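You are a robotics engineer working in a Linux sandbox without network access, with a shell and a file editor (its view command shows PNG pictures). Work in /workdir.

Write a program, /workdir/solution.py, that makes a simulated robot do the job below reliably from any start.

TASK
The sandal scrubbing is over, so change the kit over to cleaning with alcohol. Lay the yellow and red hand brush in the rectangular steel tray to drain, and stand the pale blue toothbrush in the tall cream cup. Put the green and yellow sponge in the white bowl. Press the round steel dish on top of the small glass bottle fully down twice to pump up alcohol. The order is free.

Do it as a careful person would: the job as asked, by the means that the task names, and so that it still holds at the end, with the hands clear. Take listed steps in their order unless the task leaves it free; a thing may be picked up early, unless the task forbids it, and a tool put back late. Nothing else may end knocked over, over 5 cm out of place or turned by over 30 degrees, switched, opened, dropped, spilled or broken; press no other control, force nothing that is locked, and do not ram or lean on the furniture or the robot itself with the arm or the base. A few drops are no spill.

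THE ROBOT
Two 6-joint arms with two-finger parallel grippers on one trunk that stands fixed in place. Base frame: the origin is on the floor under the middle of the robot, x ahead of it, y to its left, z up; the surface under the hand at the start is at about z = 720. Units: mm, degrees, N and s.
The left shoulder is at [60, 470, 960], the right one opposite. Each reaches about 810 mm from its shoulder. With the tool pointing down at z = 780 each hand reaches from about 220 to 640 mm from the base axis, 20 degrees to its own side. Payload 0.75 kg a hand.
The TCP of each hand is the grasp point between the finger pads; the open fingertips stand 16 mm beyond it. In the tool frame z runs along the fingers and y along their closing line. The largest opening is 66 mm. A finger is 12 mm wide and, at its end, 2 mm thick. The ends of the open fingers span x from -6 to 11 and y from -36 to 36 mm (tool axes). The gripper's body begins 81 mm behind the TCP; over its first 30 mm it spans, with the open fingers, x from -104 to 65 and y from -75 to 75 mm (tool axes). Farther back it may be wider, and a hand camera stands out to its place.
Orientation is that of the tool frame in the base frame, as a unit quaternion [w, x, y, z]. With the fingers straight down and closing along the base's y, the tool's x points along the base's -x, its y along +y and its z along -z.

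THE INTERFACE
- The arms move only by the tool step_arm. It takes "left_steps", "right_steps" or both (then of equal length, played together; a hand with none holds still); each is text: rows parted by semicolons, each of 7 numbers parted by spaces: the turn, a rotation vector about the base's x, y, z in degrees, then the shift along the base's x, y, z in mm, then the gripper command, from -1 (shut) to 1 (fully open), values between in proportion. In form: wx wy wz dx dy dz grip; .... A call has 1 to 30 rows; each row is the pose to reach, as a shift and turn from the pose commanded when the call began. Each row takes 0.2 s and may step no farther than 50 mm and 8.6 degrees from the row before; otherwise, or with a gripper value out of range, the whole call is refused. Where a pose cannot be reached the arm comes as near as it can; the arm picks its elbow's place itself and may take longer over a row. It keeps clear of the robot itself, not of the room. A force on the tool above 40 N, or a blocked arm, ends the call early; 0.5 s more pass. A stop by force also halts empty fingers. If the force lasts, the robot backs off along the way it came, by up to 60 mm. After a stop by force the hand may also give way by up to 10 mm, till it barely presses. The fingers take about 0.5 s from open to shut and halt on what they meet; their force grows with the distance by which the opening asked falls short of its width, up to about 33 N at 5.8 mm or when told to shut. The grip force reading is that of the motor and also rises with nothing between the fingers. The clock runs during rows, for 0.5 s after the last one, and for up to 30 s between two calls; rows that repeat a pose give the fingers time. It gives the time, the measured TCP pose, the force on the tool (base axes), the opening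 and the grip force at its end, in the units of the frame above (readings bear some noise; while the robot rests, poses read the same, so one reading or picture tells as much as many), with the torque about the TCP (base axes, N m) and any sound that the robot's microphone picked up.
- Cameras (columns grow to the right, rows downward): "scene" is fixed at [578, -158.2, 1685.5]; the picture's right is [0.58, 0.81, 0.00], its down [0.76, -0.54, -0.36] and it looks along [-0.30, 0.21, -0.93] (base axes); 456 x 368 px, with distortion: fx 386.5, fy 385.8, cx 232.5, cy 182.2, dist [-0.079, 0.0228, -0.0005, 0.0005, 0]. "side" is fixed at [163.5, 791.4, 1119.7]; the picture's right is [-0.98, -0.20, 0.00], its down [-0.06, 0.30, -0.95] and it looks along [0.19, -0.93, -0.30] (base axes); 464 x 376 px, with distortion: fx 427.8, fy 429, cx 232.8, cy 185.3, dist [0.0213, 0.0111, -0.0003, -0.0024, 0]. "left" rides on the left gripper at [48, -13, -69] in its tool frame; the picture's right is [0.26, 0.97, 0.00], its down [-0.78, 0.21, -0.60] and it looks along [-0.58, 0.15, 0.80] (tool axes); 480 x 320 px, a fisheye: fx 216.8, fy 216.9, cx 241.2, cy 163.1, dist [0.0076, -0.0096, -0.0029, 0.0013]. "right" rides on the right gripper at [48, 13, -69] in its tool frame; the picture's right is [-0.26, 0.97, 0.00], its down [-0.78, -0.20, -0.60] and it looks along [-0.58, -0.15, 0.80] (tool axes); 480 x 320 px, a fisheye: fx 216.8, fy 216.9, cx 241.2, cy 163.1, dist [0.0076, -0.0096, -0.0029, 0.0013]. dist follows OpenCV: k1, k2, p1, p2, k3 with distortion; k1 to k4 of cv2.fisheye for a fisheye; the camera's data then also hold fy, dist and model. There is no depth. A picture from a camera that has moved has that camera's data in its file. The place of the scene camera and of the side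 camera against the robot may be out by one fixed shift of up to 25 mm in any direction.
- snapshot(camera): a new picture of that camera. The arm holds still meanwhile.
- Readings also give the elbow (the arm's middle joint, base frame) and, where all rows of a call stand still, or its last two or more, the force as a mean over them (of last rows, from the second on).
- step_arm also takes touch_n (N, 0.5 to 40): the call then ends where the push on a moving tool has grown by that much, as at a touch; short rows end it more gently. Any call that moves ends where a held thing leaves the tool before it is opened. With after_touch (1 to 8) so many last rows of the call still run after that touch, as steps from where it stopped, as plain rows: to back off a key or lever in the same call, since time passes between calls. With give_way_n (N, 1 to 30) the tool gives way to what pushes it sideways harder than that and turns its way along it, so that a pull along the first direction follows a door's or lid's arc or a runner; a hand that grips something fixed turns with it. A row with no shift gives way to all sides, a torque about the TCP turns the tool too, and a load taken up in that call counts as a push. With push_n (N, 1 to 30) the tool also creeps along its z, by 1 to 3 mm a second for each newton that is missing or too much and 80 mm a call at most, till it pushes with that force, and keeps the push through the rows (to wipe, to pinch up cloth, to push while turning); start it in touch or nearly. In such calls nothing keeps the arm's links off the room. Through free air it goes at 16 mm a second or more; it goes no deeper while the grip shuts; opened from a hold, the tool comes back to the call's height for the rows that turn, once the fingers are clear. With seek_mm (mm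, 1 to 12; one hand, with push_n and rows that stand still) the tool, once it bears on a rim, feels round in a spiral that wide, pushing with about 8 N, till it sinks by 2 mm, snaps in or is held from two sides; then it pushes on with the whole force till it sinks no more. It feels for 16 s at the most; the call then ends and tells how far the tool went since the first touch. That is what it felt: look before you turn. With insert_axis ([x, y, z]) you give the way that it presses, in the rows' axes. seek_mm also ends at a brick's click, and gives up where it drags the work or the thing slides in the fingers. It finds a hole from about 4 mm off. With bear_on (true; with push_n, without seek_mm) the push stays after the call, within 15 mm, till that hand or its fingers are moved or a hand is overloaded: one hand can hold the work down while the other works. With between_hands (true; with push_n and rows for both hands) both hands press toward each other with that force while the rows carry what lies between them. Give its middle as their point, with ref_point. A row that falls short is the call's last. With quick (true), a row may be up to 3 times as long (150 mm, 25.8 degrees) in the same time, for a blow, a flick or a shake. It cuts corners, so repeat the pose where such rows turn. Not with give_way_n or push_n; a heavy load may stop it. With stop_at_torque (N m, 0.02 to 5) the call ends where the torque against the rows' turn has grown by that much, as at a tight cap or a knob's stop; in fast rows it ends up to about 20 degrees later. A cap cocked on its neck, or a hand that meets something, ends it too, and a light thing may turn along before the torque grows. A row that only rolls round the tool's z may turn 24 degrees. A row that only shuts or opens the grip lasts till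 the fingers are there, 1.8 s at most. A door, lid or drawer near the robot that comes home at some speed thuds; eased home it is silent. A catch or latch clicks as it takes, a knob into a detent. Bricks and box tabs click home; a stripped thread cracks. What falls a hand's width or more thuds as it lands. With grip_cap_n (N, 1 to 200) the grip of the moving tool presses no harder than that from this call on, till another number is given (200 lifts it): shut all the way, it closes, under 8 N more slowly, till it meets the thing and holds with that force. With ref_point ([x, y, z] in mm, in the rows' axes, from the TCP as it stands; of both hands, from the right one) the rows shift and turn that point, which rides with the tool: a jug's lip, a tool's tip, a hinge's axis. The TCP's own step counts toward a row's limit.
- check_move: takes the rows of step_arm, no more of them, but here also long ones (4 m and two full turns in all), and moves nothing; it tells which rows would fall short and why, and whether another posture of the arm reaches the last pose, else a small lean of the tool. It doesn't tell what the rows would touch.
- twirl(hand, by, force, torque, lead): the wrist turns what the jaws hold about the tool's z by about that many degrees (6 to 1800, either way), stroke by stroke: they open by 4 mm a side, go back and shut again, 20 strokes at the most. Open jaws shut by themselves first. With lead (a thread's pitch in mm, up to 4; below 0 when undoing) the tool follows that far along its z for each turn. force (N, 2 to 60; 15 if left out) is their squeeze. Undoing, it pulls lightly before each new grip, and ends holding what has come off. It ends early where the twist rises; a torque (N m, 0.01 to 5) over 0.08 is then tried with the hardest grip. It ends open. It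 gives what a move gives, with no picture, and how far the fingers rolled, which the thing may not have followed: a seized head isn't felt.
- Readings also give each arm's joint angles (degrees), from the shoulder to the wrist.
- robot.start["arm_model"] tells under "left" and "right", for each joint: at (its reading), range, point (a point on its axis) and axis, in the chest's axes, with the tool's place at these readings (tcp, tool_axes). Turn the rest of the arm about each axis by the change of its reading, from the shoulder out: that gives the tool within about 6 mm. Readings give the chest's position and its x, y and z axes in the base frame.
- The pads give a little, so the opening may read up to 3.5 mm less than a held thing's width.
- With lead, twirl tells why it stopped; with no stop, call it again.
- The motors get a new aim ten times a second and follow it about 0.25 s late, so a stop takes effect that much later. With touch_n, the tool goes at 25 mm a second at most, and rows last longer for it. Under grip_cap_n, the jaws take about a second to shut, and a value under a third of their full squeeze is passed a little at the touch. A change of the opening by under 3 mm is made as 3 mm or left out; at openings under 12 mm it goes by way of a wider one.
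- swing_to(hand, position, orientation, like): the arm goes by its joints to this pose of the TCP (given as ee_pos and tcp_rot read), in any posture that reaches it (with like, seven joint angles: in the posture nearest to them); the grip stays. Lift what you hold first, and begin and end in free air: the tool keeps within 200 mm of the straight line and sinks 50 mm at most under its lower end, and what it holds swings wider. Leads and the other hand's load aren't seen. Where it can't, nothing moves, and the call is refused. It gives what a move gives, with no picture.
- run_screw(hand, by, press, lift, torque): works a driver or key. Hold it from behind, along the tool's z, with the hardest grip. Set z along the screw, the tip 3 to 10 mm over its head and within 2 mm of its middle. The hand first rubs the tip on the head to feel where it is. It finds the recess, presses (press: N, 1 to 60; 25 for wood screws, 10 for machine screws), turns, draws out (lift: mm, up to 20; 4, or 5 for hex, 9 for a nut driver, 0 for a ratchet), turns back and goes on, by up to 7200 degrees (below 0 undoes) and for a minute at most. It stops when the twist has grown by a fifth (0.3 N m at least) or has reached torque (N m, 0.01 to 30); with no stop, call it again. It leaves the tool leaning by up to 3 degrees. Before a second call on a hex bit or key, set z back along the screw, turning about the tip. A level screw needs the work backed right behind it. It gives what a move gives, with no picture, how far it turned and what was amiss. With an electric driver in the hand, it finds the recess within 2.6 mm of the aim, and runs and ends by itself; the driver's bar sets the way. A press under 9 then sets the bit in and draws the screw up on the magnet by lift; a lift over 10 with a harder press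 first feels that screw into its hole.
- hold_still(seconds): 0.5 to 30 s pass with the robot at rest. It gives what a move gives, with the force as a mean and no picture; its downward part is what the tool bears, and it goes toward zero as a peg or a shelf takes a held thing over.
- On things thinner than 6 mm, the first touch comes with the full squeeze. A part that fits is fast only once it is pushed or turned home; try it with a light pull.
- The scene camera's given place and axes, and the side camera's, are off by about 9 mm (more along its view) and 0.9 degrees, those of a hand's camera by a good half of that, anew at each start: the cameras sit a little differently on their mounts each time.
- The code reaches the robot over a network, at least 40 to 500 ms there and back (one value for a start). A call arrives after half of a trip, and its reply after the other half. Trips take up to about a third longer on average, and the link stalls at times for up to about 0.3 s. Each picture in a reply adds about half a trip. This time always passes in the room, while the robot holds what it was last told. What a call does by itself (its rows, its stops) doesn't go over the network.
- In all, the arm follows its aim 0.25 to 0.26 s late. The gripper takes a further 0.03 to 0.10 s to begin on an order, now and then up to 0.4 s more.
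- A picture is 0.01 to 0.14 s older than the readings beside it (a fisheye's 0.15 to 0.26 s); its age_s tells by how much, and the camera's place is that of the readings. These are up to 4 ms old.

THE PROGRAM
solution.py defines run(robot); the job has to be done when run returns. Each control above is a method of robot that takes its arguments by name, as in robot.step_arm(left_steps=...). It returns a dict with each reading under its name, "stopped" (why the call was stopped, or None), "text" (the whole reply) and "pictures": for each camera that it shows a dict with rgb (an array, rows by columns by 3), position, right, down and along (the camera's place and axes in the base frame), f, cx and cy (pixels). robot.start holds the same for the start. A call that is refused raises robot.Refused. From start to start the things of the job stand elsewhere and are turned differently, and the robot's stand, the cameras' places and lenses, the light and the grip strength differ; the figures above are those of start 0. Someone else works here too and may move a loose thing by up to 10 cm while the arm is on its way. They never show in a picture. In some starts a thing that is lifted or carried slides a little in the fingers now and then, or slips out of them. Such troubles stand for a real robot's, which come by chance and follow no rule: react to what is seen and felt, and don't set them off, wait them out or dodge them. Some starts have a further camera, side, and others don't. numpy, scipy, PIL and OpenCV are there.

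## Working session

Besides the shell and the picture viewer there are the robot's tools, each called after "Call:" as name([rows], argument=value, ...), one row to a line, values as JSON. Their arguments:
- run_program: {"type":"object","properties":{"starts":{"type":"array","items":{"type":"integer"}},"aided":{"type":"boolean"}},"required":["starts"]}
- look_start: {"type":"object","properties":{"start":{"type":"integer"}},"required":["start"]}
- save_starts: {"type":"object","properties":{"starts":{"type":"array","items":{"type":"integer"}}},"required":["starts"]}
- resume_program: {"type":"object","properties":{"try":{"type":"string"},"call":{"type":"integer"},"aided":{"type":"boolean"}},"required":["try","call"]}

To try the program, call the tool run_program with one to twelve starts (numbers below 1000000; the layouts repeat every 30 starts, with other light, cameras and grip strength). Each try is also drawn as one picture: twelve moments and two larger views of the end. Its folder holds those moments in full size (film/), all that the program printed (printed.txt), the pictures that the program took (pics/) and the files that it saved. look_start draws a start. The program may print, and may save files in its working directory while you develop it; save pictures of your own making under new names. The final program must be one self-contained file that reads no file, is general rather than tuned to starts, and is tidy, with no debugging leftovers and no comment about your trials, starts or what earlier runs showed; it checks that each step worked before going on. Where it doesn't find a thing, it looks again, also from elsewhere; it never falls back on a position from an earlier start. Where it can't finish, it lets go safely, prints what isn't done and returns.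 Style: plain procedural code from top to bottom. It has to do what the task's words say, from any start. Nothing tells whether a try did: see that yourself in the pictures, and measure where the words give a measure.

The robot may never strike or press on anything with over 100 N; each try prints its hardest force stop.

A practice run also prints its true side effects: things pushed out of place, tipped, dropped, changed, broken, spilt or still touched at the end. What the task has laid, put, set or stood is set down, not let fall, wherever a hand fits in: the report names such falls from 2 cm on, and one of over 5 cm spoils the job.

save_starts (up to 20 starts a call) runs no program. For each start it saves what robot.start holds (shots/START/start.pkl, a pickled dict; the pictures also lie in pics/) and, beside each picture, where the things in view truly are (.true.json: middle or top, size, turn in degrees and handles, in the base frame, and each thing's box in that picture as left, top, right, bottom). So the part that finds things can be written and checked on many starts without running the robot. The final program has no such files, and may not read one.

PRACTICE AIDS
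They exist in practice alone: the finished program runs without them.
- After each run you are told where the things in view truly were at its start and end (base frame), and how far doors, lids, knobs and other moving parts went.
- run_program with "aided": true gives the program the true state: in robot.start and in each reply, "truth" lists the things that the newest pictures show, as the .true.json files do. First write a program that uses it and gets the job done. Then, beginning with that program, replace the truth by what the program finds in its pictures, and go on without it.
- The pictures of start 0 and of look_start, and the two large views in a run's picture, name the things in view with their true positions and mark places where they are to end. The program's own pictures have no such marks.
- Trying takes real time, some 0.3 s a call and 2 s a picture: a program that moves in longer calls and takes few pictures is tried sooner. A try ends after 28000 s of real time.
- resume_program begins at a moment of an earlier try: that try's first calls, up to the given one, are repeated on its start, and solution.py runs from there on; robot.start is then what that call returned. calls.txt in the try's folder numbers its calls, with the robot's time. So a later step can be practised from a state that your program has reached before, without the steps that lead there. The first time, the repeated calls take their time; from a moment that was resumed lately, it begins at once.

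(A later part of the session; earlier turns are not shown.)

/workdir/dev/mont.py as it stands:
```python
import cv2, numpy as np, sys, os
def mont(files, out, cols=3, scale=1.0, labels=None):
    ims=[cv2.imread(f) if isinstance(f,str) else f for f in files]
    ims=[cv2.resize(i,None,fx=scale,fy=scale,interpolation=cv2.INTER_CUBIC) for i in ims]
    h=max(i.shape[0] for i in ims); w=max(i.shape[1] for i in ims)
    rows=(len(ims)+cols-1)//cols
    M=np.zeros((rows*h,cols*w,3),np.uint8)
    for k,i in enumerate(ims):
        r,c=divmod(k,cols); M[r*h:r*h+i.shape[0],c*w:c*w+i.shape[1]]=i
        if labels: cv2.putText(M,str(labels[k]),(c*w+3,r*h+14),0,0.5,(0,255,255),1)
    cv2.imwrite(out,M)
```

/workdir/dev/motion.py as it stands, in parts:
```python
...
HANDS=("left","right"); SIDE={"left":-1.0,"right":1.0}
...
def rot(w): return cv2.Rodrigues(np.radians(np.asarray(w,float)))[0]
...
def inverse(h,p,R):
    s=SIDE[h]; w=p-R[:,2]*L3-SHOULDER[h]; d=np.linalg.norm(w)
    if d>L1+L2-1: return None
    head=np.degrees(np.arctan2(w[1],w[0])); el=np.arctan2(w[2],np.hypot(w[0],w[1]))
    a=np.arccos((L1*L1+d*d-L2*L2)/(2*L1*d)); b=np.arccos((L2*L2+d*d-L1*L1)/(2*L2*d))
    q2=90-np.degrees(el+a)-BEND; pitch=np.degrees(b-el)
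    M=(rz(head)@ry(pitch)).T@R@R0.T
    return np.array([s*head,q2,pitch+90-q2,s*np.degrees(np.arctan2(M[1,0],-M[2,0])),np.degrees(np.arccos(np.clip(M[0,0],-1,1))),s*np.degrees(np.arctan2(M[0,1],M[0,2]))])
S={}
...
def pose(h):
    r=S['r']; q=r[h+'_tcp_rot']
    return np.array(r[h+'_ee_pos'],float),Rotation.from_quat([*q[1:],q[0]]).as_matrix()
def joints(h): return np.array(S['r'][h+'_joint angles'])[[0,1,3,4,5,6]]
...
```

Call:
run_program(starts=[1,2,4,6,7,9,10,11], aided=true)

```text
start 1: the program ran to its end; ended at 103 s after 95 calls; force stops 0; side effects: none; picture: runs/003_start1/film.png
truly, at the start (base frame, mm): yellow hand brush middle [331.0, 124.0, 732.0], turned -32.0 degrees; steel dish for used swabs middle [410.0, 310.0, 729.0], turned -144.0 degrees; pale blue toothbrush middle [323.0, -26.0, 727.0], turned -27.0 degrees; cream brush cup middle [505.0, 16.0, 768.0], turned 51.0 degrees; sponge middle [302.0, -220.0, 736.0]; white bowl middle [498.0, -184.0, 750.0], turned 93.0 degrees; steel pump dish middle [380.0, -340.0, 815.0], slid to -0.0 (shut 0.0, open 6.0); steel pump collar middle [380.0, -340.0, 768.0], turned -90.0 degrees; glass pump bottle middle [380.0, -340.0, 760.0], turned -90.0 degrees
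truly, at the end (base frame, mm): yellow hand brush middle [331.0, 124.0, 732.0], turned -32.0 degrees; steel dish for used swabs middle [410.0, 310.0, 729.0], turned -144.0 degrees; pale blue toothbrush middle [323.0, -26.0, 727.0], turned -27.0 degrees; cream brush cup middle [505.0, 16.0, 768.0], turned 51.0 degrees; sponge middle [302.0, -220.0, 736.0]; white bowl middle [498.0, -184.0, 750.0], turned 93.0 degrees; steel pump dish middle [380.0, -340.0, 815.0], slid to -0.0 (shut 0.0, open 6.0); steel pump collar middle [380.0, -340.0, 768.0], turned -90.0 degrees; glass pump bottle middle [380.0, -340.0, 760.0], turned -90.0 degrees; nail brush middle [520.0, -350.0, 737.0], turned -90.0 degrees
truly, parts that move: steel pump dish slides from 0 (shut) to 6 (open) mm: -0 at the start, -0 to -0 on the way, -0 at the end; right box flap turns from -25 (shut) to 165 (open) degrees: -0.3 at the start, -0.3 to -0.3 on the way, -0.3 at the end
left yellow hand brush 960 [[0.7, -0.6, 0.2], [-0.2, 0.6, -0.1]] 0.18
left yellow hand brush 860 [[-2.3, 2.0, -3.0], [-1.4, 0.5, -2.0]] 0.16
left steel dish for used swabs 960 [[0.9, 1.6, 3.7], [0.4, 1.4, 0.6]] 0.09
left steel dish for used swabs 860 [[-1.9, 2.8, -3.2], [0.1, -0.4, -0.1]] 0.15
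left pale blue toothbrush 960 [[0.9, -1.2, -22.2], [1.1, -0.4, 1.3]] 0.21
left pale blue toothbrush 860 [[-0.7, 1.9, -11.1], [-0.7, 1.8, -5.1]] 0.11
left cream brush cup 960 [[-0.5, 2.0, -23.6], [2.2, -0.9, 19.3]] 0.73
left cream brush cup 860 [[-0.3, 0.1, 6.0], [0.4, -0.8, 6.8]] 0.18
right pale blue toothbrush 960 [[-0.1, 1.7, -2.1], [-0.3, -0.2, 0.6]] 0.1
right pale blue toothbrush 860 [[0.0, -2.9, -6.5], [-1.0, 0.1, -2.9]] 0.17
right sponge 960 [[-0.8, -0.7, 9.6], [-0.1, -0.9, -0.5]] 0.18
right sponge 860 [[-1.0, 0.1, -1.5], [-1.3, -0.0, -1.8]] 0.12
right white bowl 960 [[2.4, -0.4, -14.4], [1.4, 0.6, -2.4]] 0.16
right white bowl 860 [[-0.2, -0.4, 0.4], [-0.5, -0.8, -1.1]] 0.19
right steel pump dish 960 [[-1.3, -1.4, 7.4], [-1.6, -0.6, 3.3]] 0.09
right steel pump dish 860 [[0.2, 0.6, -0.8], [-0.3, 0.5, -1.2]] 0.13

start 2: the program ran to its end; ended at 111 s after 95 calls; force stops 0; side effects: none; picture: runs/003_start2/film.png
truly, at the start (base frame, mm): yellow hand brush middle [340.0, 130.0, 732.0], turned 0.0 degrees; steel dish for used swabs middle [310.0, 242.0, 729.0], turned 71.0 degrees; pale blue toothbrush middle [339.0, 26.0, 727.0], turned -127.0 degrees; cream brush cup middle [506.0, 192.0, 768.0], turned 55.0 degrees; sponge middle [351.0, -170.0, 736.0]; white bowl middle [478.0, -127.0, 750.0], turned 84.0 degrees; steel pump dish middle [380.0, -290.0, 815.0], slid to -0.0 (shut 0.0, open 6.0); steel pump collar middle [380.0, -290.0, 768.0], turned -90.0 degrees; glass pump bottle middle [380.0, -290.0, 760.0], turned -90.0 degrees; nail brush middle [520.0, -300.0, 737.0], turned -90.0 degrees
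truly, at the end (base frame, mm): yellow hand brush middle [340.0, 130.0, 732.0], turned 0.0 degrees; steel dish for used swabs middle [310.0, 242.0, 729.0], turned 71.0 degrees; pale blue toothbrush middle [339.0, 26.0, 727.0], turned -127.0 degrees; cream brush cup middle [506.0, 192.0, 768.0], turned 55.0 degrees; sponge middle [351.0, -170.0, 736.0]; white bowl middle [478.0, -127.0, 750.0], turned 84.0 degrees; steel pump dish middle [380.0, -290.0, 815.0], slid to -0.0 (shut 0.0, open 6.0); steel pump collar middle [380.0, -290.0, 768.0], turned -90.0 degrees; glass pump bottle middle [380.0, -290.0, 760.0], turned -90.0 degrees; nail brush middle [520.0, -300.0, 737.0], turned -90.0 degrees
truly, parts that move: steel pump dish slides from 0 (shut) to 6 (open) mm: -0 at the start, -0 to -0 on the way, -0 at the end
left yellow hand brush 960 [[-0.3, 0.2, 0.0], [-1.2, 0.1, -0.4]] 0.09
left yellow hand brush 860 [[-0.4, -0.5, -1.5], [-0.2, -0.4, -2.0]] 0.15
left steel dish for used swabs 960 [[-0.4, 1.9, 0.1], [-0.7, 1.4, -0.1]] 0.17
left steel dish for used swabs 860 [[1.6, 0.4, -0.5], [-0.3, -0.9, -1.1]] 0.17
left pale blue toothbrush 960 [[0.4, -1.8, 0.8], [1.2, -1.1, -1.7]] 0.32
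left pale blue toothbrush 860 [[-2.0, 4.0, -2.6], [2.0, -2.4, -0.9]] 0.09
left cream brush cup 960 [[0.3, -1.9, -16.5], [0.4, 1.3, 0.7]] 0.13
left cream brush cup 860 [[-3.0, 1.0, -3.5], [-0.7, -0.4, -1.1]] 0.12
right pale blue toothbrush 960 [[0.7, 3.7, -1.5], [-0.8, 2.0, -4.4]] 0.18
right pale blue toothbrush 860 [[-1.1, -0.4, 6.1], [0.7, 2.6, 9.1]] 0.19
right sponge 960 [[-0.4, -0.7, 0.6], [-0.1, 0.1, -0.6]] 0.12
right sponge 860 [[-2.7, -0.6, -2.8], [0.1, -1.6, -2.1]] 0.18
right white bowl 960 [[0.6, 0.9, -17.8], [0.1, 0.5, 0.7]] 0.1
right white bowl 860 [[-2.0, -1.4, -5.7], [-2.4, -0.3, -2.5]] 0.11
right steel pump dish 960 [[0.5, -0.6, 0.7], [-0.1, -0.1, -0.6]] 0.11
right steel pump dish 860 [[-0.8, 0.9, -0.5], [-0.6, 0.2, -1.0]] 0.21

start 4: the program crashed; ended at 52 s after 49 calls; force stops 0; side effects: none; picture: runs/003_start4/film.png
truly, at the start (base frame, mm): yellow hand brush middle [305.0, 235.0, 732.0], turned 86.0 degrees; steel dish for used swabs middle [494.0, 341.0, 729.0], turned -4.0 degrees; pale blue toothbrush middle [424.0, 39.0, 727.0], turned -86.0 degrees; cream brush cup middle [502.0, 115.0, 768.0], turned 59.0 degrees; sponge middle [361.0, -107.0, 736.0]; white bowl middle [548.0, -112.0, 750.0], turned -171.0 degrees; steel pump dish middle [430.0, -240.0, 815.0], slid to -0.0 (shut 0.0, open 6.0); steel pump collar middle [430.0, -240.0, 768.0], turned -90.0 degrees; glass pump bottle middle [430.0, -240.0, 760.0], turned -90.0 degrees
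truly, at the end (base frame, mm): yellow hand brush middle [305.0, 235.0, 732.0], turned 86.0 degrees; steel dish for used swabs middle [494.0, 341.0, 729.0], turned -4.0 degrees; pale blue toothbrush middle [424.0, 39.0, 727.0], turned -86.0 degrees; cream brush cup middle [502.0, 115.0, 768.0], turned 59.0 degrees; sponge middle [361.0, -107.0, 736.0]; white bowl middle [548.0, -112.0, 750.0], turned -171.0 degrees; steel pump dish middle [430.0, -240.0, 815.0], slid to -0.0 (shut 0.0, open 6.0); steel pump collar middle [430.0, -240.0, 768.0], turned -90.0 degrees; black right sandal middle [766.0, 109.0, 760.0], turned 136.0 degrees; glass pump bottle middle [430.0, -240.0, 760.0], turned -90.0 degrees; nail brush middle [570.0, -250.0, 737.0], turned -90.0 degrees
truly, parts that move: steel pump dish slides from 0 (shut) to 6 (open) mm: -0 at the start, -0 to -0 on the way, -0 at the end
left yellow hand brush 960 [[-1.0, 1.3, -0.3], [-1.3, 1.4, -0.5]] 0.19
left yellow hand brush 860 [[0.3, -0.7, -1.6], [-0.3, 0.1, -2.8]] 0.1
left steel dish for used swabs 960 [[0.6, -0.5, 1.2], [0.3, 0.2, 0.5]] 0.17
left steel dish for used swabs 860 [[0.1, 0.2, -1.9], [-0.3, -0.1, -2.5]] 0.15
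left pale blue toothbrush 960 [[0.1, -1.0, -19.7], [-0.1, -0.5, 0.7]] 0.17
left pale blue toothbrush 860 [[-0.0, 0.1, 6.2], [-1.0, 1.2, -4.1]] 0.25
left cream brush cup 960 [[0.3, 1.0, 0.4], [0.5, 1.4, 0.1]] 0.26
left cream brush cup 860 [[-2.6, 1.5, -10.5], [0.1, 0.8, -4.6]] 0.21
Traceback (most recent call last):
  File "solution.py", line 86, in run
    swing(h,park[h],DOWN)
    ~~~~~^^^^^^^^^^^^^^^^
  File "solution.py", line 51, in swing
    P=[forward(h,q0+(q1-q0)*t) for t in np.arange(n+1)/n]
                     ~~^~~
TypeError: unsupported operand type(s) for -: 'float' and 'NoneType'

start 6: the program ran to its end; ended at 119 s after 89 calls; force stops 0; side effects: none; picture: runs/003_start6/film.png
truly, at the start (base frame, mm): yellow hand brush middle [332.0, 44.0, 732.0], turned 165.0 degrees; steel dish for used swabs middle [366.0, 394.0, 729.0], turned -40.0 degrees; pale blue toothbrush middle [376.0, 234.0, 727.0], turned 21.0 degrees; cream brush cup middle [494.0, 85.0, 768.0], turned -93.0 degrees; sponge middle [292.0, -172.0, 736.0]; white bowl middle [487.0, -108.0, 750.0], turned 4.0 degrees; steel pump dish middle [380.0, -240.0, 815.0], slid to -0.0 (shut 0.0, open 6.0); steel pump collar middle [380.0, -240.0, 768.0], turned -90.0 degrees; glass pump bottle middle [380.0, -240.0, 760.0], turned -90.0 degrees; nail brush middle [520.0, -250.0, 737.0], turned -90.0 degrees
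truly, at the end (base frame, mm): yellow hand brush middle [332.0, 44.0, 732.0], turned 165.0 degrees; steel dish for used swabs middle [366.0, 394.0, 729.0], turned -40.0 degrees; pale blue toothbrush middle [376.0, 234.0, 727.0], turned 21.0 degrees; cream brush cup middle [494.0, 85.0, 768.0], turned -93.0 degrees; sponge middle [292.0, -172.0, 736.0]; white bowl middle [487.0, -108.0, 750.0], turned 4.0 degrees; steel pump dish middle [380.0, -240.0, 815.0], slid to -0.0 (shut 0.0, open 6.0); steel pump collar middle [380.0, -240.0, 768.0], turned -90.0 degrees; glass pump bottle middle [380.0, -240.0, 760.0], turned -90.0 degrees; nail brush middle [520.0, -250.0, 737.0], turned -90.0 degrees
truly, parts that move: steel pump dish slides from 0 (shut) to 6 (open) mm: -0 at the start, -0 to -0 on the way, -0 at the end
left yellow hand brush 960 [[-0.3, -0.1, -5.8], [-0.3, -0.5, -6.6]] 0.1
left yellow hand brush 860 [[-1.7, 2.3, -2.3], [-0.3, -0.5, -0.8]] 0.17
left steel dish for used swabs 960 [[-0.6, 1.6, 1.4], [-1.8, 0.6, 0.6]] 0.14
left steel dish for used swabs 860 [[0.3, -0.2, -1.0], [0.1, 0.4, -1.5]] 0.14
left pale blue toothbrush 960 [[-0.3, -1.3, 0.2], [-0.4, -1.7, 0.0]] 0.12
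left pale blue toothbrush 860 [[-3.6, 2.6, -3.2], [-0.0, -0.5, -2.0]] 0.21
left cream brush cup 960 [[0.8, 0.1, -22.0], [0.9, -0.3, 0.9]] 0.12
left cream brush cup 860 [[-1.3, 1.3, -2.7], [-0.3, 1.0, -2.1]] 0.15
right pale blue toothbrush 960 [[-1.0, 1.5, -5.3], [0.3, -0.0, -6.2]] 0.23
right sponge 960 [[-1.6, -3.5, -0.2], [-1.8, -3.0, -0.3]] 0.16
right sponge 860 [[0.1, 0.6, -1.6], [-1.8, -0.9, -2.2]] 0.13
right white bowl 960 [[1.5, 0.4, 0.7], [1.3, 1.1, -0.7]] 0.21
right white bowl 860 [[-0.7, -2.8, -0.8], [1.0, 1.5, 6.1]] 0.12
right steel pump dish 960 [[-0.7, -0.6, 0.1], [-0.2, -0.3, 0.3]] 0.13
right steel pump dish 860 [[-3.7, -1.7, -3.7], [0.4, 0.4, -0.8]] 0.14

start 7: the program ran to its end; ended at 130 s after 95 calls; force stops 0; side effects: none; picture: runs/003_start7/film.png
truly, at the start (base frame, mm): yellow hand brush middle [314.0, 162.0, 732.0], turned -144.0 degrees; steel dish for used swabs middle [295.0, 334.0, 729.0], turned -2.0 degrees; pale blue toothbrush middle [373.0, 72.0, 727.0], turned 7.0 degrees; cream brush cup middle [504.0, 201.0, 768.0], turned -122.0 degrees; sponge middle [323.0, -130.0, 736.0]; white bowl middle [461.0, -82.0, 750.0], turned 94.0 degrees; steel pump dish middle [380.0, -290.0, 815.0], slid to -0.0 (shut 0.0, open 6.0); steel pump collar middle [380.0, -290.0, 768.0], turned -90.0 degrees; glass pump bottle middle [380.0, -290.0, 760.0], turned -90.0 degrees; nail brush middle [520.0, -300.0, 737.0], turned -90.0 degrees
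truly, at the end (base frame, mm): yellow hand brush middle [314.0, 162.0, 732.0], turned -144.0 degrees; steel dish for used swabs middle [295.0, 334.0, 729.0], turned -2.0 degrees; pale blue toothbrush middle [373.0, 72.0, 727.0], turned 7.0 degrees; cream brush cup middle [443.0, 212.0, 768.0], turned -122.0 degrees; sponge middle [323.0, -130.0, 736.0]; white bowl middle [461.0, -82.0, 750.0], turned 94.0 degrees; steel pump dish middle [380.0, -290.0, 815.0], slid to -0.0 (shut 0.0, open 6.0); steel pump collar middle [380.0, -290.0, 768.0], turned -90.0 degrees; glass pump bottle middle [380.0, -290.0, 760.0], turned -90.0 degrees; nail brush middle [520.0, -300.0, 737.0], turned -90.0 degrees
truly, parts that move: steel pump dish slides from 0 (shut) to 6 (open) mm: -0 at the start, -0 to -0 on the way, -0 at the end
left yellow hand brush 960 [[-0.3, 0.2, 0.2], [-0.4, 0.6, 0.1]] 0.22
left yellow hand brush 860 [[-1.8, 2.1, -3.3], [-1.7, 1.7, -4.0]] 0.13
left steel dish for used swabs 960 [[-2.2, 1.1, 0.8], [-0.2, 0.2, 0.4]] 0.12
left steel dish for used swabs 860 [[-3.9, 1.4, -4.0], [-0.6, -1.1, -0.8]] 0.27
left pale blue toothbrush 960 [[0.1, 1.0, -0.3], [-1.3, -0.3, -0.7]] 0.13
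left pale blue toothbrush 860 [[-1.5, -0.7, 1.1], [-1.4, 3.5, -4.6]] 0.14
left cream brush cup 960 [[1.2, 1.5, -15.7], [0.2, -0.4, -0.2]] 0.09
left cream brush cup 860 [[-1.5, 0.6, 0.5], [-2.3, 0.6, -2.8]] 0.22
right pale blue toothbrush 960 [[-0.9, 1.2, -2.0], [-0.6, 2.4, 1.6]] 0.3
right pale blue toothbrush 860 [[-0.6, 0.5, 7.4], [0.6, 1.1, 12.3]] 0.26
right sponge 960 [[0.6, -1.8, -0.7], [-0.9, -1.2, -0.4]] 0.2
right sponge 860 [[-0.6, -0.1, -2.2], [-0.1, -0.4, -1.9]] 0.17
right white bowl 960 [[2.7, -1.3, -18.8], [0.7, 0.4, -0.3]] 0.12
right white bowl 860 [[-1.2, -1.8, -9.3], [-1.6, -1.6, -9.2]] 0.24
right steel pump dish 960 [[0.8, -2.9, 1.2], [-0.6, -1.0, -0.8]] 0.17
right steel pump dish 860 [[-0.3, 0.5, -1.5], [-0.9, 0.1, -2.5]] 0.12

start 9: the program ran to its end; ended at 131 s after 95 calls; force stops 0; side effects: none; picture: runs/003_start9/film.png
truly, at the start (base frame, mm): yellow hand brush middle [309.0, 168.0, 732.0], turned 44.0 degrees; steel dish for used swabs middle [300.0, 358.0, 729.0], turned -130.0 degrees; pale blue toothbrush middle [307.0, -44.0, 727.0], turned -2.0 degrees; cream brush cup middle [487.0, 117.0, 768.0], turned 107.0 degrees; sponge middle [303.0, -192.0, 736.0]; white bowl middle [475.0, -59.0, 750.0], turned -106.0 degrees; steel pump dish middle [380.0, -290.0, 815.0], slid to -0.0 (shut 0.0, open 6.0); steel pump collar middle [380.0, -290.0, 768.0], turned -90.0 degrees; glass pump bottle middle [380.0, -290.0, 760.0], turned -90.0 degrees; nail brush middle [520.0, -300.0, 737.0], turned -90.0 degrees; black right sandal middle [716.0, 59.0, 760.0], turned 136.0 degrees
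truly, at the end (base frame, mm): yellow hand brush middle [309.0, 168.0, 732.0], turned 44.0 degrees; steel dish for used swabs middle [300.0, 358.0, 729.0], turned -130.0 degrees; pale blue toothbrush middle [307.0, -44.0, 727.0], turned -2.0 degrees; cream brush cup middle [487.0, 117.0, 768.0], turned 107.0 degrees; sponge middle [303.0, -192.0, 736.0]; white bowl middle [475.0, -59.0, 750.0], turned -106.0 degrees; steel pump dish middle [380.0, -290.0, 815.0], slid to -0.0 (shut 0.0, open 6.0); steel pump collar middle [380.0, -290.0, 768.0], turned -90.0 degrees; glass pump bottle middle [380.0, -290.0, 760.0], turned -90.0 degrees; nail brush middle [520.0, -300.0, 737.0], turned -90.0 degrees
truly, parts that move: steel pump dish slides from 0 (shut) to 6 (open) mm: -0 at the start, -0 to -0 on the way, -0 at the end
left yellow hand brush 960 [[-0.5, -0.6, 0.4], [0.9, 1.1, 0.4]] 0.13
left yellow hand brush 860 [[-0.3, -0.9, -0.3], [-0.2, -0.7, -1.0]] 0.12
left steel dish for used swabs 960 [[-0.7, 2.4, 0.7], [-1.2, 1.1, 0.2]] 0.1
left steel dish for used swabs 860 [[-0.2, -0.4, -1.7], [-1.8, 0.3, -2.0]] 0.18
left pale blue toothbrush 960 [[0.4, 0.0, -20.7], [-0.4, -1.0, -1.9]] 0.12
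left pale blue toothbrush 860 [[-1.4, 2.3, -1.7], [0.3, -0.4, 0.5]] 0.18
left cream brush cup 960 [[0.6, 0.3, 4.4], [1.2, 1.1, -2.4]] 0.13
left cream brush cup 860 [[0.2, -0.3, -0.6], [-3.0, 1.0, -5.3]] 0.15
right pale blue toothbrush 960 [[0.5, 1.1, -0.6], [-0.4, 1.0, -0.1]] 0.2
right pale blue toothbrush 860 [[-0.0, -1.4, -1.9], [-0.8, -0.9, -3.1]] 0.06
right sponge 960 [[-1.4, -1.5, 1.3], [-0.7, -0.6, 0.5]] 0.1
right sponge 860 [[0.1, 0.1, -0.5], [-1.5, -1.8, -3.2]] 0.14
right white bowl 960 [[1.2, -2.1, -25.3], [0.7, 0.6, -2.8]] 0.14
right white bowl 860 [[-1.8, -2.1, -13.0], [1.8, 0.4, 0.8]] 0.23
right steel pump dish 960 [[-0.9, -1.8, 1.1], [0.4, -0.6, 0.6]] 0.15
right steel pump dish 860 [[0.5, -1.0, -0.7], [-0.6, -0.1, -2.1]] 0.14

start 10: the program ran to its end; ended at 122 s after 95 calls; force stops 0; side effects: none; picture: runs/003_start10/film.png
truly, at the start (base frame, mm): yellow hand brush middle [261.0, 106.0, 732.0], turned 86.0 degrees; steel dish for used swabs middle [316.0, 250.0, 729.0], turned -179.0 degrees; pale blue toothbrush middle [326.0, 5.0, 727.0], turned -94.0 degrees; cream brush cup middle [463.0, 174.0, 768.0], turned -136.0 degrees; sponge middle [283.0, -219.0, 736.0]; white bowl middle [452.0, -87.0, 750.0], turned -95.0 degrees; steel pump dish middle [380.0, -340.0, 815.0], slid to -0.0 (shut 0.0, open 6.0); steel pump collar middle [380.0, -340.0, 768.0], turned -90.0 degrees; glass pump bottle middle [380.0, -340.0, 760.0], turned -90.0 degrees; nail brush middle [520.0, -350.0, 737.0], turned -90.0 degrees
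truly, at the end (base frame, mm): yellow hand brush middle [261.0, 106.0, 732.0], turned 86.0 degrees; steel dish for used swabs middle [316.0, 250.0, 729.0], turned -179.0 degrees; pale blue toothbrush middle [326.0, 5.0, 727.0], turned -94.0 degrees; cream brush cup middle [463.0, 174.0, 768.0], turned -136.0 degrees; sponge middle [283.0, -219.0, 736.0]; white bowl middle [452.0, -87.0, 750.0], turned -95.0 degrees; steel pump dish middle [380.0, -340.0, 815.0], slid to -0.0 (shut 0.0, open 6.0); steel pump collar middle [380.0, -340.0, 768.0], turned -90.0 degrees; glass pump bottle middle [380.0, -340.0, 760.0], turned -90.0 degrees; nail brush middle [520.0, -350.0, 737.0], turned -90.0 degrees
truly, parts that move: steel pump dish slides from 0 (shut) to 6 (open) mm: -0 at the start, -0 to -0 on the way, -0 at the end
left yellow hand brush 960 [[-0.4, -0.4, 0.7], [-0.3, 0.6, 0.5]] 0.15
left yellow hand brush 860 [[-0.1, 0.5, -0.5], [-0.3, 0.9, -1.5]] 0.13
left steel dish for used swabs 960 [[0.9, 3.6, 2.3], [0.0, 2.2, 2.2]] 0.13
left steel dish for used swabs 860 [[-1.2, 0.4, -1.9], [-0.9, 1.3, -1.9]] 0.12
left pale blue toothbrush 960 [[-0.3, -2.3, -17.9], [-0.1, -1.9, 0.7]] 0.15
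left pale blue toothbrush 860 [[0.1, 0.8, -4.1], [-1.0, 2.0, -2.2]] 0.16
left cream brush cup 960 [[-0.3, 4.4, 1.1], [-2.2, 2.2, 0.9]] 0.16
left cream brush cup 860 [[-0.6, 1.4, -1.5], [-2.9, 3.2, -5.5]] 0.2
right pale blue toothbrush 960 [[0.3, 2.1, -13.5], [0.1, 2.2, -9.8]] 0.21
right pale blue toothbrush 860 [[0.8, -2.0, -5.2], [-1.3, -1.0, -4.1]] 0.16
right sponge 960 [[1.4, -3.4, 3.7], [-1.8, -0.3, 3.1]] 0.18
right sponge 860 [[-1.1, -1.9, -2.5], [-0.7, -1.6, -2.2]] 0.17
right white bowl 960 [[1.1, 1.0, -19.5], [0.1, 1.1, -2.1]] 0.22
right white bowl 860 [[0.3, 0.2, -1.0], [-1.1, -0.6, -4.0]] 0.22
right steel pump dish 960 [[-3.1, -2.1, 1.1], [-2.7, -1.1, 0.6]] 0.15
right steel pump dish 860 [[1.1, -0.0, -2.5], [-0.2, -0.6, -2.6]] 0.17

start 11: the program ran to its end; ended at 111 s after 95 calls; force stops 0; side effects: none; picture: runs/003_start11/film.png
truly, at the start (base frame, mm): yellow hand brush middle [322.0, 62.0, 732.0], turned 7.0 degrees; steel dish for used swabs middle [429.0, 233.0, 729.0], turned 173.0 degrees; pale blue toothbrush middle [318.0, 0.0, 727.0], turned -3.0 degrees; cream brush cup middle [506.0, 12.0, 768.0], turned -18.0 degrees; sponge middle [315.0, -61.0, 736.0]; white bowl middle [502.0, -228.0, 750.0], turned 8.0 degrees; steel pump dish middle [380.0, -340.0, 815.0], slid to -0.0 (shut 0.0, open 6.0); steel pump collar middle [380.0, -340.0, 768.0], turned -90.0 degrees; glass pump bottle middle [380.0, -340.0, 760.0], turned -90.0 degrees
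truly, at the end (base frame, mm): yellow hand brush middle [322.0, 62.0, 732.0], turned 7.0 degrees; steel dish for used swabs middle [429.0, 233.0, 729.0], turned 173.0 degrees; pale blue toothbrush middle [318.0, 0.0, 727.0], turned -3.0 degrees; cream brush cup middle [506.0, 12.0, 768.0], turned -18.0 degrees; sponge middle [315.0, -61.0, 736.0]; white bowl middle [502.0, -228.0, 750.0], turned 8.0 degrees; steel pump dish middle [380.0, -340.0, 815.0], slid to -0.0 (shut 0.0, open 6.0); steel pump collar middle [380.0, -340.0, 768.0], turned -90.0 degrees; glass pump bottle middle [380.0, -340.0, 760.0], turned -90.0 degrees; nail brush middle [520.0, -350.0, 737.0], turned -90.0 degrees
truly, parts that move: steel pump dish slides from 0 (shut) to 6 (open) mm: -0 at the start, -0 to -0 on the way, -0 at the end
left yellow hand brush 960 [[-1.3, -1.4, -1.8], [-0.8, -0.8, 1.7]] 0.13
left yellow hand brush 860 [[-0.5, -0.1, -0.7], [0.1, 0.7, -2.8]] 0.13
left steel dish for used swabs 960 [[-1.0, 2.0, 1.1], [-1.4, 1.8, 0.8]] 0.11
left steel dish for used swabs 860 [[-0.3, -1.7, -0.7], [-0.9, -0.2, -2.1]] 0.11
left pale blue toothbrush 960 [[-0.8, -2.0, 3.7], [-0.2, 0.4, -1.3]] 0.07
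left pale blue toothbrush 860 [[-0.3, 2.5, 5.0], [1.2, -3.3, 9.6]] 0.08
left cream brush cup 960 [[-0.7, -0.0, -19.2], [0.7, -0.7, -0.4]] 0.22
left cream brush cup 860 [[0.3, 2.7, -10.0], [1.9, 0.0, 0.5]] 0.19
right pale blue toothbrush 960 [[-1.7, 0.6, -10.5], [-0.3, -1.2, -11.6]] 0.19
right pale blue toothbrush 860 [[-0.9, -1.4, -1.8], [-1.3, -1.8, -3.9]] 0.28
right sponge 960 [[0.0, -2.4, 0.5], [0.4, -1.1, -0.1]] 0.11
right sponge 860 [[-1.4, -2.9, -3.0], [-0.8, -0.7, -2.0]] 0.11
right white bowl 960 [[1.4, -0.7, 3.1], [1.2, -0.1, -0.1]] 0.26
right white bowl 860 [[-0.5, 0.1, -0.8], [-2.4, -0.7, -4.2]] 0.14
right steel pump dish 960 [[-0.7, -2.0, 2.3], [-0.6, -0.0, 0.2]] 0.09
right steel pump dish 860 [[0.1, 0.7, -0.4], [-0.2, 0.7, -0.8]] 0.19
```

```bash
cd /workdir; cat > dev/fric.py <<'E'
import sys; sys.path.insert(0,'dev')
from motion import *
np.set_printoptions(suppress=True,linewidth=200,precision=2)
def series(run,h):
    L=pickle.load(open(run+'/log.pkl','rb')); S['r']=L[0][1]
    pc,Rc=pose(h); Rc=DOWN.copy(); out=[]; q0=joints(h); qc0=inverse(h,pc,Rc)
    for e in L[1:]:
        tag,r=e[:2]
        if tag[0]=='move':
            S['r']=r
            if tag[1]==h:
                row=np.array(tag[2][-1]); pc=pc+row[3:6]; Rc=rot(row[:3])@Rc
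                q=inverse(h,*pose(h)); qc=inverse(h,pc,Rc)
                if q is None or qc is None: print('none',len(out)); continue
                out.append((q,qc,q-q0,qc-qc0,pose(h)[0]-pc,np.array(r[h+'_ft_force']))); q0=q; qc0=qc
    return out
if __name__=='__main__':
    for o in series('runs/003_start9','left'):
        print('q',o[0][1:3].round(0),'dqc',o[3][[0,1,2,4]].round(1),'dq',o[2][[0,1,2,4]].round(1),'err',(o[0]-o[1]).round(1),o[4].round(0))
E
python3 dev/fric.py
```

```text
none 19
q [-21. 113.] dqc [-33.3 -36.6  31.9   4.2] dq [-33.  -36.   30.9   4.6] err [ 0.2  1.2 -1.8  0.1  1.3  0.2] [ 4. -2.  4.]
q [ 5. 87.] dqc [ 20.1  27.4 -27.   12.4] dq [ 19.9  25.9 -25.6  11.7] err [-0.1 -0.4 -0.4 -0.3  0.5  0.1] [-0.  2.  4.]
q [32. 47.] dqc [ 18.   27.2 -40.6  11.1] dq [ 17.9  27.4 -40.3  10.9] err [-0.1 -0.2 -0.1 -0.4  0.4 -0.1] [1. 3. 2.]
q [  7. 101.] dqc [  2.7 -26.6  55.9 -42.7] dq [  2.5 -24.7  54.6 -41.1] err [-0.4  1.7 -1.4  0.7  2.  -0.2] [ 0.  0. -5.]
q [  5. 103.] dqc [ 0.  -2.2  1.8 -2.3] dq [ 0.  -2.4  1.9 -2.5] err [-0.4  1.5 -1.2  0.9  1.8 -0.7] [-0. -0. -4.]
q [  5. 103.] dqc [-0.   0.1 -0.1  0.2] dq [-0.  -0.1  0.1  0. ] err [-0.4  1.3 -1.   0.5  1.6 -0.7] [ 1.  1. -4.]
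q [  5. 103.] dqc [ 1.6  1.3 -1.7  2.2] dq [ 1.7 -0.1 -0.4  1.3] err [-0.3 -0.1  0.3  0.3  0.7 -0.7] [-1.  4. -1.]
q [ 13. 111.] dqc [ -0.8   9.2   9.1 -18.5] dq [ -0.5   8.2   8.3 -17.6] err [-0.  -1.1 -0.5  0.1  1.6 -0.2] [-0.  0. 10.]
q [ 14. 112.] dqc [-0.3  1.1  0.7 -0.9] dq [-0.3  1.1  0.8 -1.2] err [ 0.  -1.2 -0.4  0.3  1.3 -0.5] [-1. -1.  9.]
q [ 14. 112.] dqc [-0.1 -0.  -0.1  0.3] dq [-0.1  0.1 -0.  -0. ] err [ 0.  -1.1 -0.3  0.5  1.  -0.7] [-1. -1.  8.]
q [  7. 104.] dqc [ 0.  -9.1 -8.9 18.2] dq [-0.1 -6.8 -8.3 17.7] err [-0.1  1.2  0.3  0.7  0.6 -0.7] [ -3.   2. -10.]
q [-18. 126.] dqc [-23.7 -24.7  23.6  -0.1] dq [-23.2 -25.3  22.    0.6] err [ 0.4  0.6 -1.3  0.1  1.3 -0.2] [ 1. -2.  3.]
q [-18. 128.] dqc [-1.7  0.3  2.3 -1.8] dq [-1.8 -0.1  2.5 -1.6] err [ 0.2  0.3 -1.1 -0.3  1.6  0.4] [ 0. -0.  4.]
q [-18. 128.] dqc [ 0.2  0.3 -0.1 -0.3] dq [-0.1 -0.   0.1 -0.2] err [ 0.  -0.1 -0.8 -0.2  1.6  0.2] [-1.  1.  4.]
q [-14. 124.] dqc [ 0.6  4.4 -4.1  2.2] dq [ 0.2  4.4 -4.1  2.8] err [-0.3 -0.2 -0.8  0.4  2.2 -0. ] [-3.  2.  5.]
q [ -4. 135.] dqc [  0.4  10.8  11.4 -24.1] dq [  0.2   9.7  10.7 -23. ] err [-0.5 -1.3 -1.4  0.6  3.3 -0.9] [ 1.  1. 11.]
q [ -3. 136.] dqc [ 0.2  0.8  0.8 -0.9] dq [ 0.5  0.8  1.2 -1.7] err [-0.2 -1.3 -1.   0.2  2.5 -0.3] [ 1.  0. 10.]
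q [ -3. 136.] dqc [-0.3 -0.1 -0.3  0.8] dq [-0.1  0.   0.   0.4] err [-0.1 -1.2 -0.6  0.1  2.2 -0.1] [-1.  1.  8.]
q [-13. 126.] dqc [ -0.2 -12.  -10.6  22.5] dq [ -0.   -9.7 -10.4  22. ] err [ 0.1  1.2 -0.4 -0.1  1.7  0.2] [-3.  2. -3.]
q [51. 31.] dqc [ 39.4  63.5 -95.   30.9] dq [ 38.6  64.2 -94.6  30.5] err [-0.8  1.9 -0.  -0.5  1.3 -4.1] [  7.   8. -19.]
q [49. 33.] dqc [ 0.1 -2.5  0.9 -0.7] dq [ 0.2 -2.9  1.8 -1.4] err [-0.7  1.5  0.9 -0.5  0.5 -4. ] [  6.   7. -20.]
q [43. 42.] dqc [-0.5 -5.   9.  -4.6] dq [-0.3 -5.1  8.6 -4.5] err [-0.5  1.5  0.6 -0.2  0.7 -4.1] [  3.   6. -17.]
q [43. 59.] dqc [ -0.7   1.5  17.1 -18.2] dq [ -0.4  -0.8  17.4 -18.1] err [-0.2 -0.8  0.9 -1.   0.8 -3.3] [2. 7. 3.]
q [45. 58.] dqc [-0.3  3.2 -2.2  0.8] dq [-0.3  2.8 -0.9  0.1] err [-0.3 -1.3  2.2 -0.8  0.1 -2.9] [ 1. 10.  1.]
q [46. 56.] dqc [ 0.   0.5 -1.3  0.6] dq [-0.   0.7 -1.7  1. ] err [-0.3 -1.1  1.8 -0.6  0.5 -3.2] [1. 9. 2.]
q [46. 41.] dqc [  0.1  -2.1 -15.2  17.2] dq [ -0.    0.3 -15.7  17.2] err [-0.4  1.2  1.3 -0.6  0.6 -3.6] [  3.   8. -19.]
q [47. 32.] dqc [-25.4   1.1  -6.    5.7] dq [-25.4   0.5  -9.    7.1] err [-0.4  0.6 -1.7 -0.9  1.9 -3.4] [3. 7. 3.]
q [47. 34.] dqc [ 0.1  1.   2.2 -1.4] dq [-0.1  0.7  2.  -1.3] err [-0.6  0.2 -1.8 -0.4  2.  -3.8] [3. 7. 7.]
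q [48. 34.] dqc [ 0.3  0.3  0.3 -0.2] dq [ 0.   0.3  0.7 -0.6] err [-0.9  0.3 -1.4 -0.2  1.6 -3.8] [4. 8. 5.]
q [48. 34.] dqc [ 2.1  0.4 -1.1 -0.1] dq [ 2.2  0.3 -0.6 -0.1] err [-0.8  0.2 -0.8 -0.4  1.7 -4.2] [3. 9. 2.]
q [48. 52.] dqc [ -0.1   0.8  17.2 -18.5] dq [ -0.   -0.1  17.7 -18.7] err [-0.7 -0.6 -0.3 -0.6  1.5 -3.9] [4. 9. 8.]
q [48. 53.] dqc [-0.1  0.6 -0.  -0.1] dq [ 0.   0.2  1.  -1.2] err [-0.6 -1.1  0.6 -0.9  0.4 -3.6] [4. 9. 7.]
q [49. 52.] dqc [-0.1  0.4 -0.9  1.1] dq [-0.   0.7 -0.3  1. ] err [-0.5 -0.9  1.2 -0.8  0.4 -3.3] [ 1. 10.  2.]
q [49. 32.] dqc [ -0.1  -0.5 -19.2  19. ] dq [ -0.1   0.4 -20.6  19.7] err [-0.6  0.  -0.1 -0.5  1.1 -3.4] [2. 8. 0.]
q [-20. 111.] dqc [-30.5 -70.9  82.1  -8.6] dq [-31.5 -69.   79.7  -8.5] err [-1.6  2.  -2.5  0.1  1.3 -4.6] [9. 5. 5.]
```

```bash
cd /workdir; python3 - <<'E' 2>&1 | grep -v none
import sys; sys.path.insert(0,'dev')
from fric import *
allv={j:[] for j in range(6)}
for s in [1,2,6,7,9,10,11]:
  for h in HANDS:
    O=series(f'runs/003_start{s}',h); txt=''
    for j in range(6):
        last=None; acc=0; v=[]
        for o in O:
            acc+=o[3][j]-o[2][j]
            if abs(o[2][j])>0.5:
                sg=np.sign(o[2][j])
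                if last is not None and abs(acc)<6:
                    if sg!=last: v.append(acc*sg/2); allv[j].append((o[0][1],o[0][2],acc*sg/2,abs(o[2][j]),1))
                    else: allv[j].append((o[0][1],o[0][2],acc*sg,abs(o[2][j]),0))
                last=sg; acc=0
        txt+=' | %.2f+-%.2f'%(np.mean(v),np.std(v))
    print(s,h[0],txt)
for j in range(6):
    a=np.array(allv[j]); r=a[a[:,4]==1]; n=a[a[:,4]==0]
    print(j,'rev by q2',[ '%.2f'%np.median(r[(r[:,0]>lo)&(r[:,0]<=hi),2]) for lo,hi in((-40,5),(5,25),(25,70))],'by size',[ '%.2f'%np.median(r[(r[:,3]>lo)&(r[:,3]<=hi),2]) for lo,hi in((0,2),(2,10),(10,170))],'same dir',np.median(n[:,2]).round(2),n[:,2].std().round(2), 'small', n[n[:,3]<3,2].mean().round(2), n[n[:,3]<3,2].std().round(2))
E
```

```text
1 l  | 0.21+-0.10 | 0.79+-0.58 | -0.17+-1.05 | 0.01+-0.15 | -0.12+-0.66 | 0.22+-0.14
1 r  | 0.15+-0.10 | 0.96+-0.39 | 0.53+-0.38 | -0.06+-0.23 | 0.37+-0.29 | 0.08+-0.28
2 l  | 0.18+-0.19 | 1.05+-0.25 | 0.45+-0.21 | 0.15+-0.15 | 0.36+-0.22 | 0.43+-0.29
2 r  | 0.09+-0.09 | 1.12+-0.24 | 0.43+-0.42 | 0.10+-0.25 | 0.22+-0.15 | 0.08+-0.22
6 l  | 0.11+-0.21 | 1.08+-0.31 | 0.43+-0.51 | 0.14+-0.18 | 0.27+-0.40 | 0.18+-0.16
6 r  | 0.15+-0.07 | 1.03+-0.34 | 0.40+-0.29 | 0.12+-0.24 | 0.29+-0.21 | 0.14+-0.17
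7 l  | 0.08+-0.14 | 1.03+-0.26 | 0.56+-0.31 | 0.08+-0.23 | 0.34+-0.25 | 0.14+-0.25
7 r  | 0.12+-0.08 | 1.02+-0.36 | 0.16+-0.60 | 0.09+-0.11 | 0.21+-0.42 | 0.24+-0.16
9 l  | 0.12+-0.24 | 0.70+-0.60 | 0.30+-0.45 | 0.16+-0.22 | 0.22+-0.33 | 0.05+-0.19
9 r  | 0.19+-0.16 | 1.15+-0.29 | 0.30+-0.51 | 0.21+-0.18 | 0.22+-0.44 | 0.21+-0.37
10 l  | 0.25+-0.09 | 1.14+-0.35 | 0.62+-0.46 | 0.10+-0.24 | 0.23+-0.22 | 0.19+-0.20
10 r  | 0.15+-0.17 | 1.00+-0.46 | 0.18+-0.45 | 0.08+-0.31 | 0.34+-0.38 | 0.24+-0.27
11 l  | 0.21+-0.18 | 0.95+-0.27 | 0.38+-0.29 | 0.03+-0.19 | 0.31+-0.19 | 0.60+-0.97
11 r  | 0.10+-0.15 | 1.24+-0.13 | 0.56+-0.31 | 0.08+-0.10 | 0.34+-0.26 | 0.21+-0.15
0 rev by q2 ['0.17', '0.23', '0.10'] by size ['0.14', '0.13', '0.18'] same dir -0.05 0.45 small -0.11 0.28
1 rev by q2 ['1.02', '1.19', '1.16'] by size ['1.20', '1.21', '0.79'] same dir -0.11 0.65 small -0.13 0.64
2 rev by q2 ['0.56', '0.33', '0.27'] by size ['0.38', '0.39', '0.45'] same dir -0.31 0.74 small -0.3 0.38
3 rev by q2 ['0.12', '0.18', '0.13'] by size ['0.13', '0.09', '0.23'] same dir -0.24 0.73 small -0.41 0.78
4 rev by q2 ['0.32', '0.31', '0.17'] by size ['0.04', '0.32', '0.36'] same dir -0.13 0.57 small -0.38 0.55
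5 rev by q2 ['0.22', '0.14', '0.22'] by size ['0.26', '0.17', '0.16'] same dir -0.22 0.54 small -0.42 0.26
```

```bash
cd /workdir; cat > dev/data.py <<'E'
import pickle,glob,numpy as np
def shots(run):
    L=pickle.load(open(run+'/log.pkl','rb')); T={t['name']:t for t in L[0][1].get('truth',[])}; out=[]
    for e in L[1:]:
        if e[0][0]=='snap':
            for t in e[1].get('truth',[]): T[t['name']]=t
            out.append(dict(cam=e[0][1],tag=e[0][2],pic=e[1]['pictures'][e[0][1]],r=e[2],T=dict(T),run=run))
    return out
RUNS=[f'runs/003_start{s}' for s in [1,2,6,7,9,10,11]]
E
python3 - <<'E'
import sys; sys.path.insert(0,'dev')
from data import *
from mont import *
ims=[]
for n in ['steel pump dish','pale blue toothbrush','white bowl']:
  for r in RUNS[:4]:
    s=[s for s in shots(r) if s['tag']==n][1]
    ims.append(s['pic']['rgb'][:220,40:440,::-1].copy())
mont(ims,'view/a.png',4,1.2)
E
```

```text
(no output)
```

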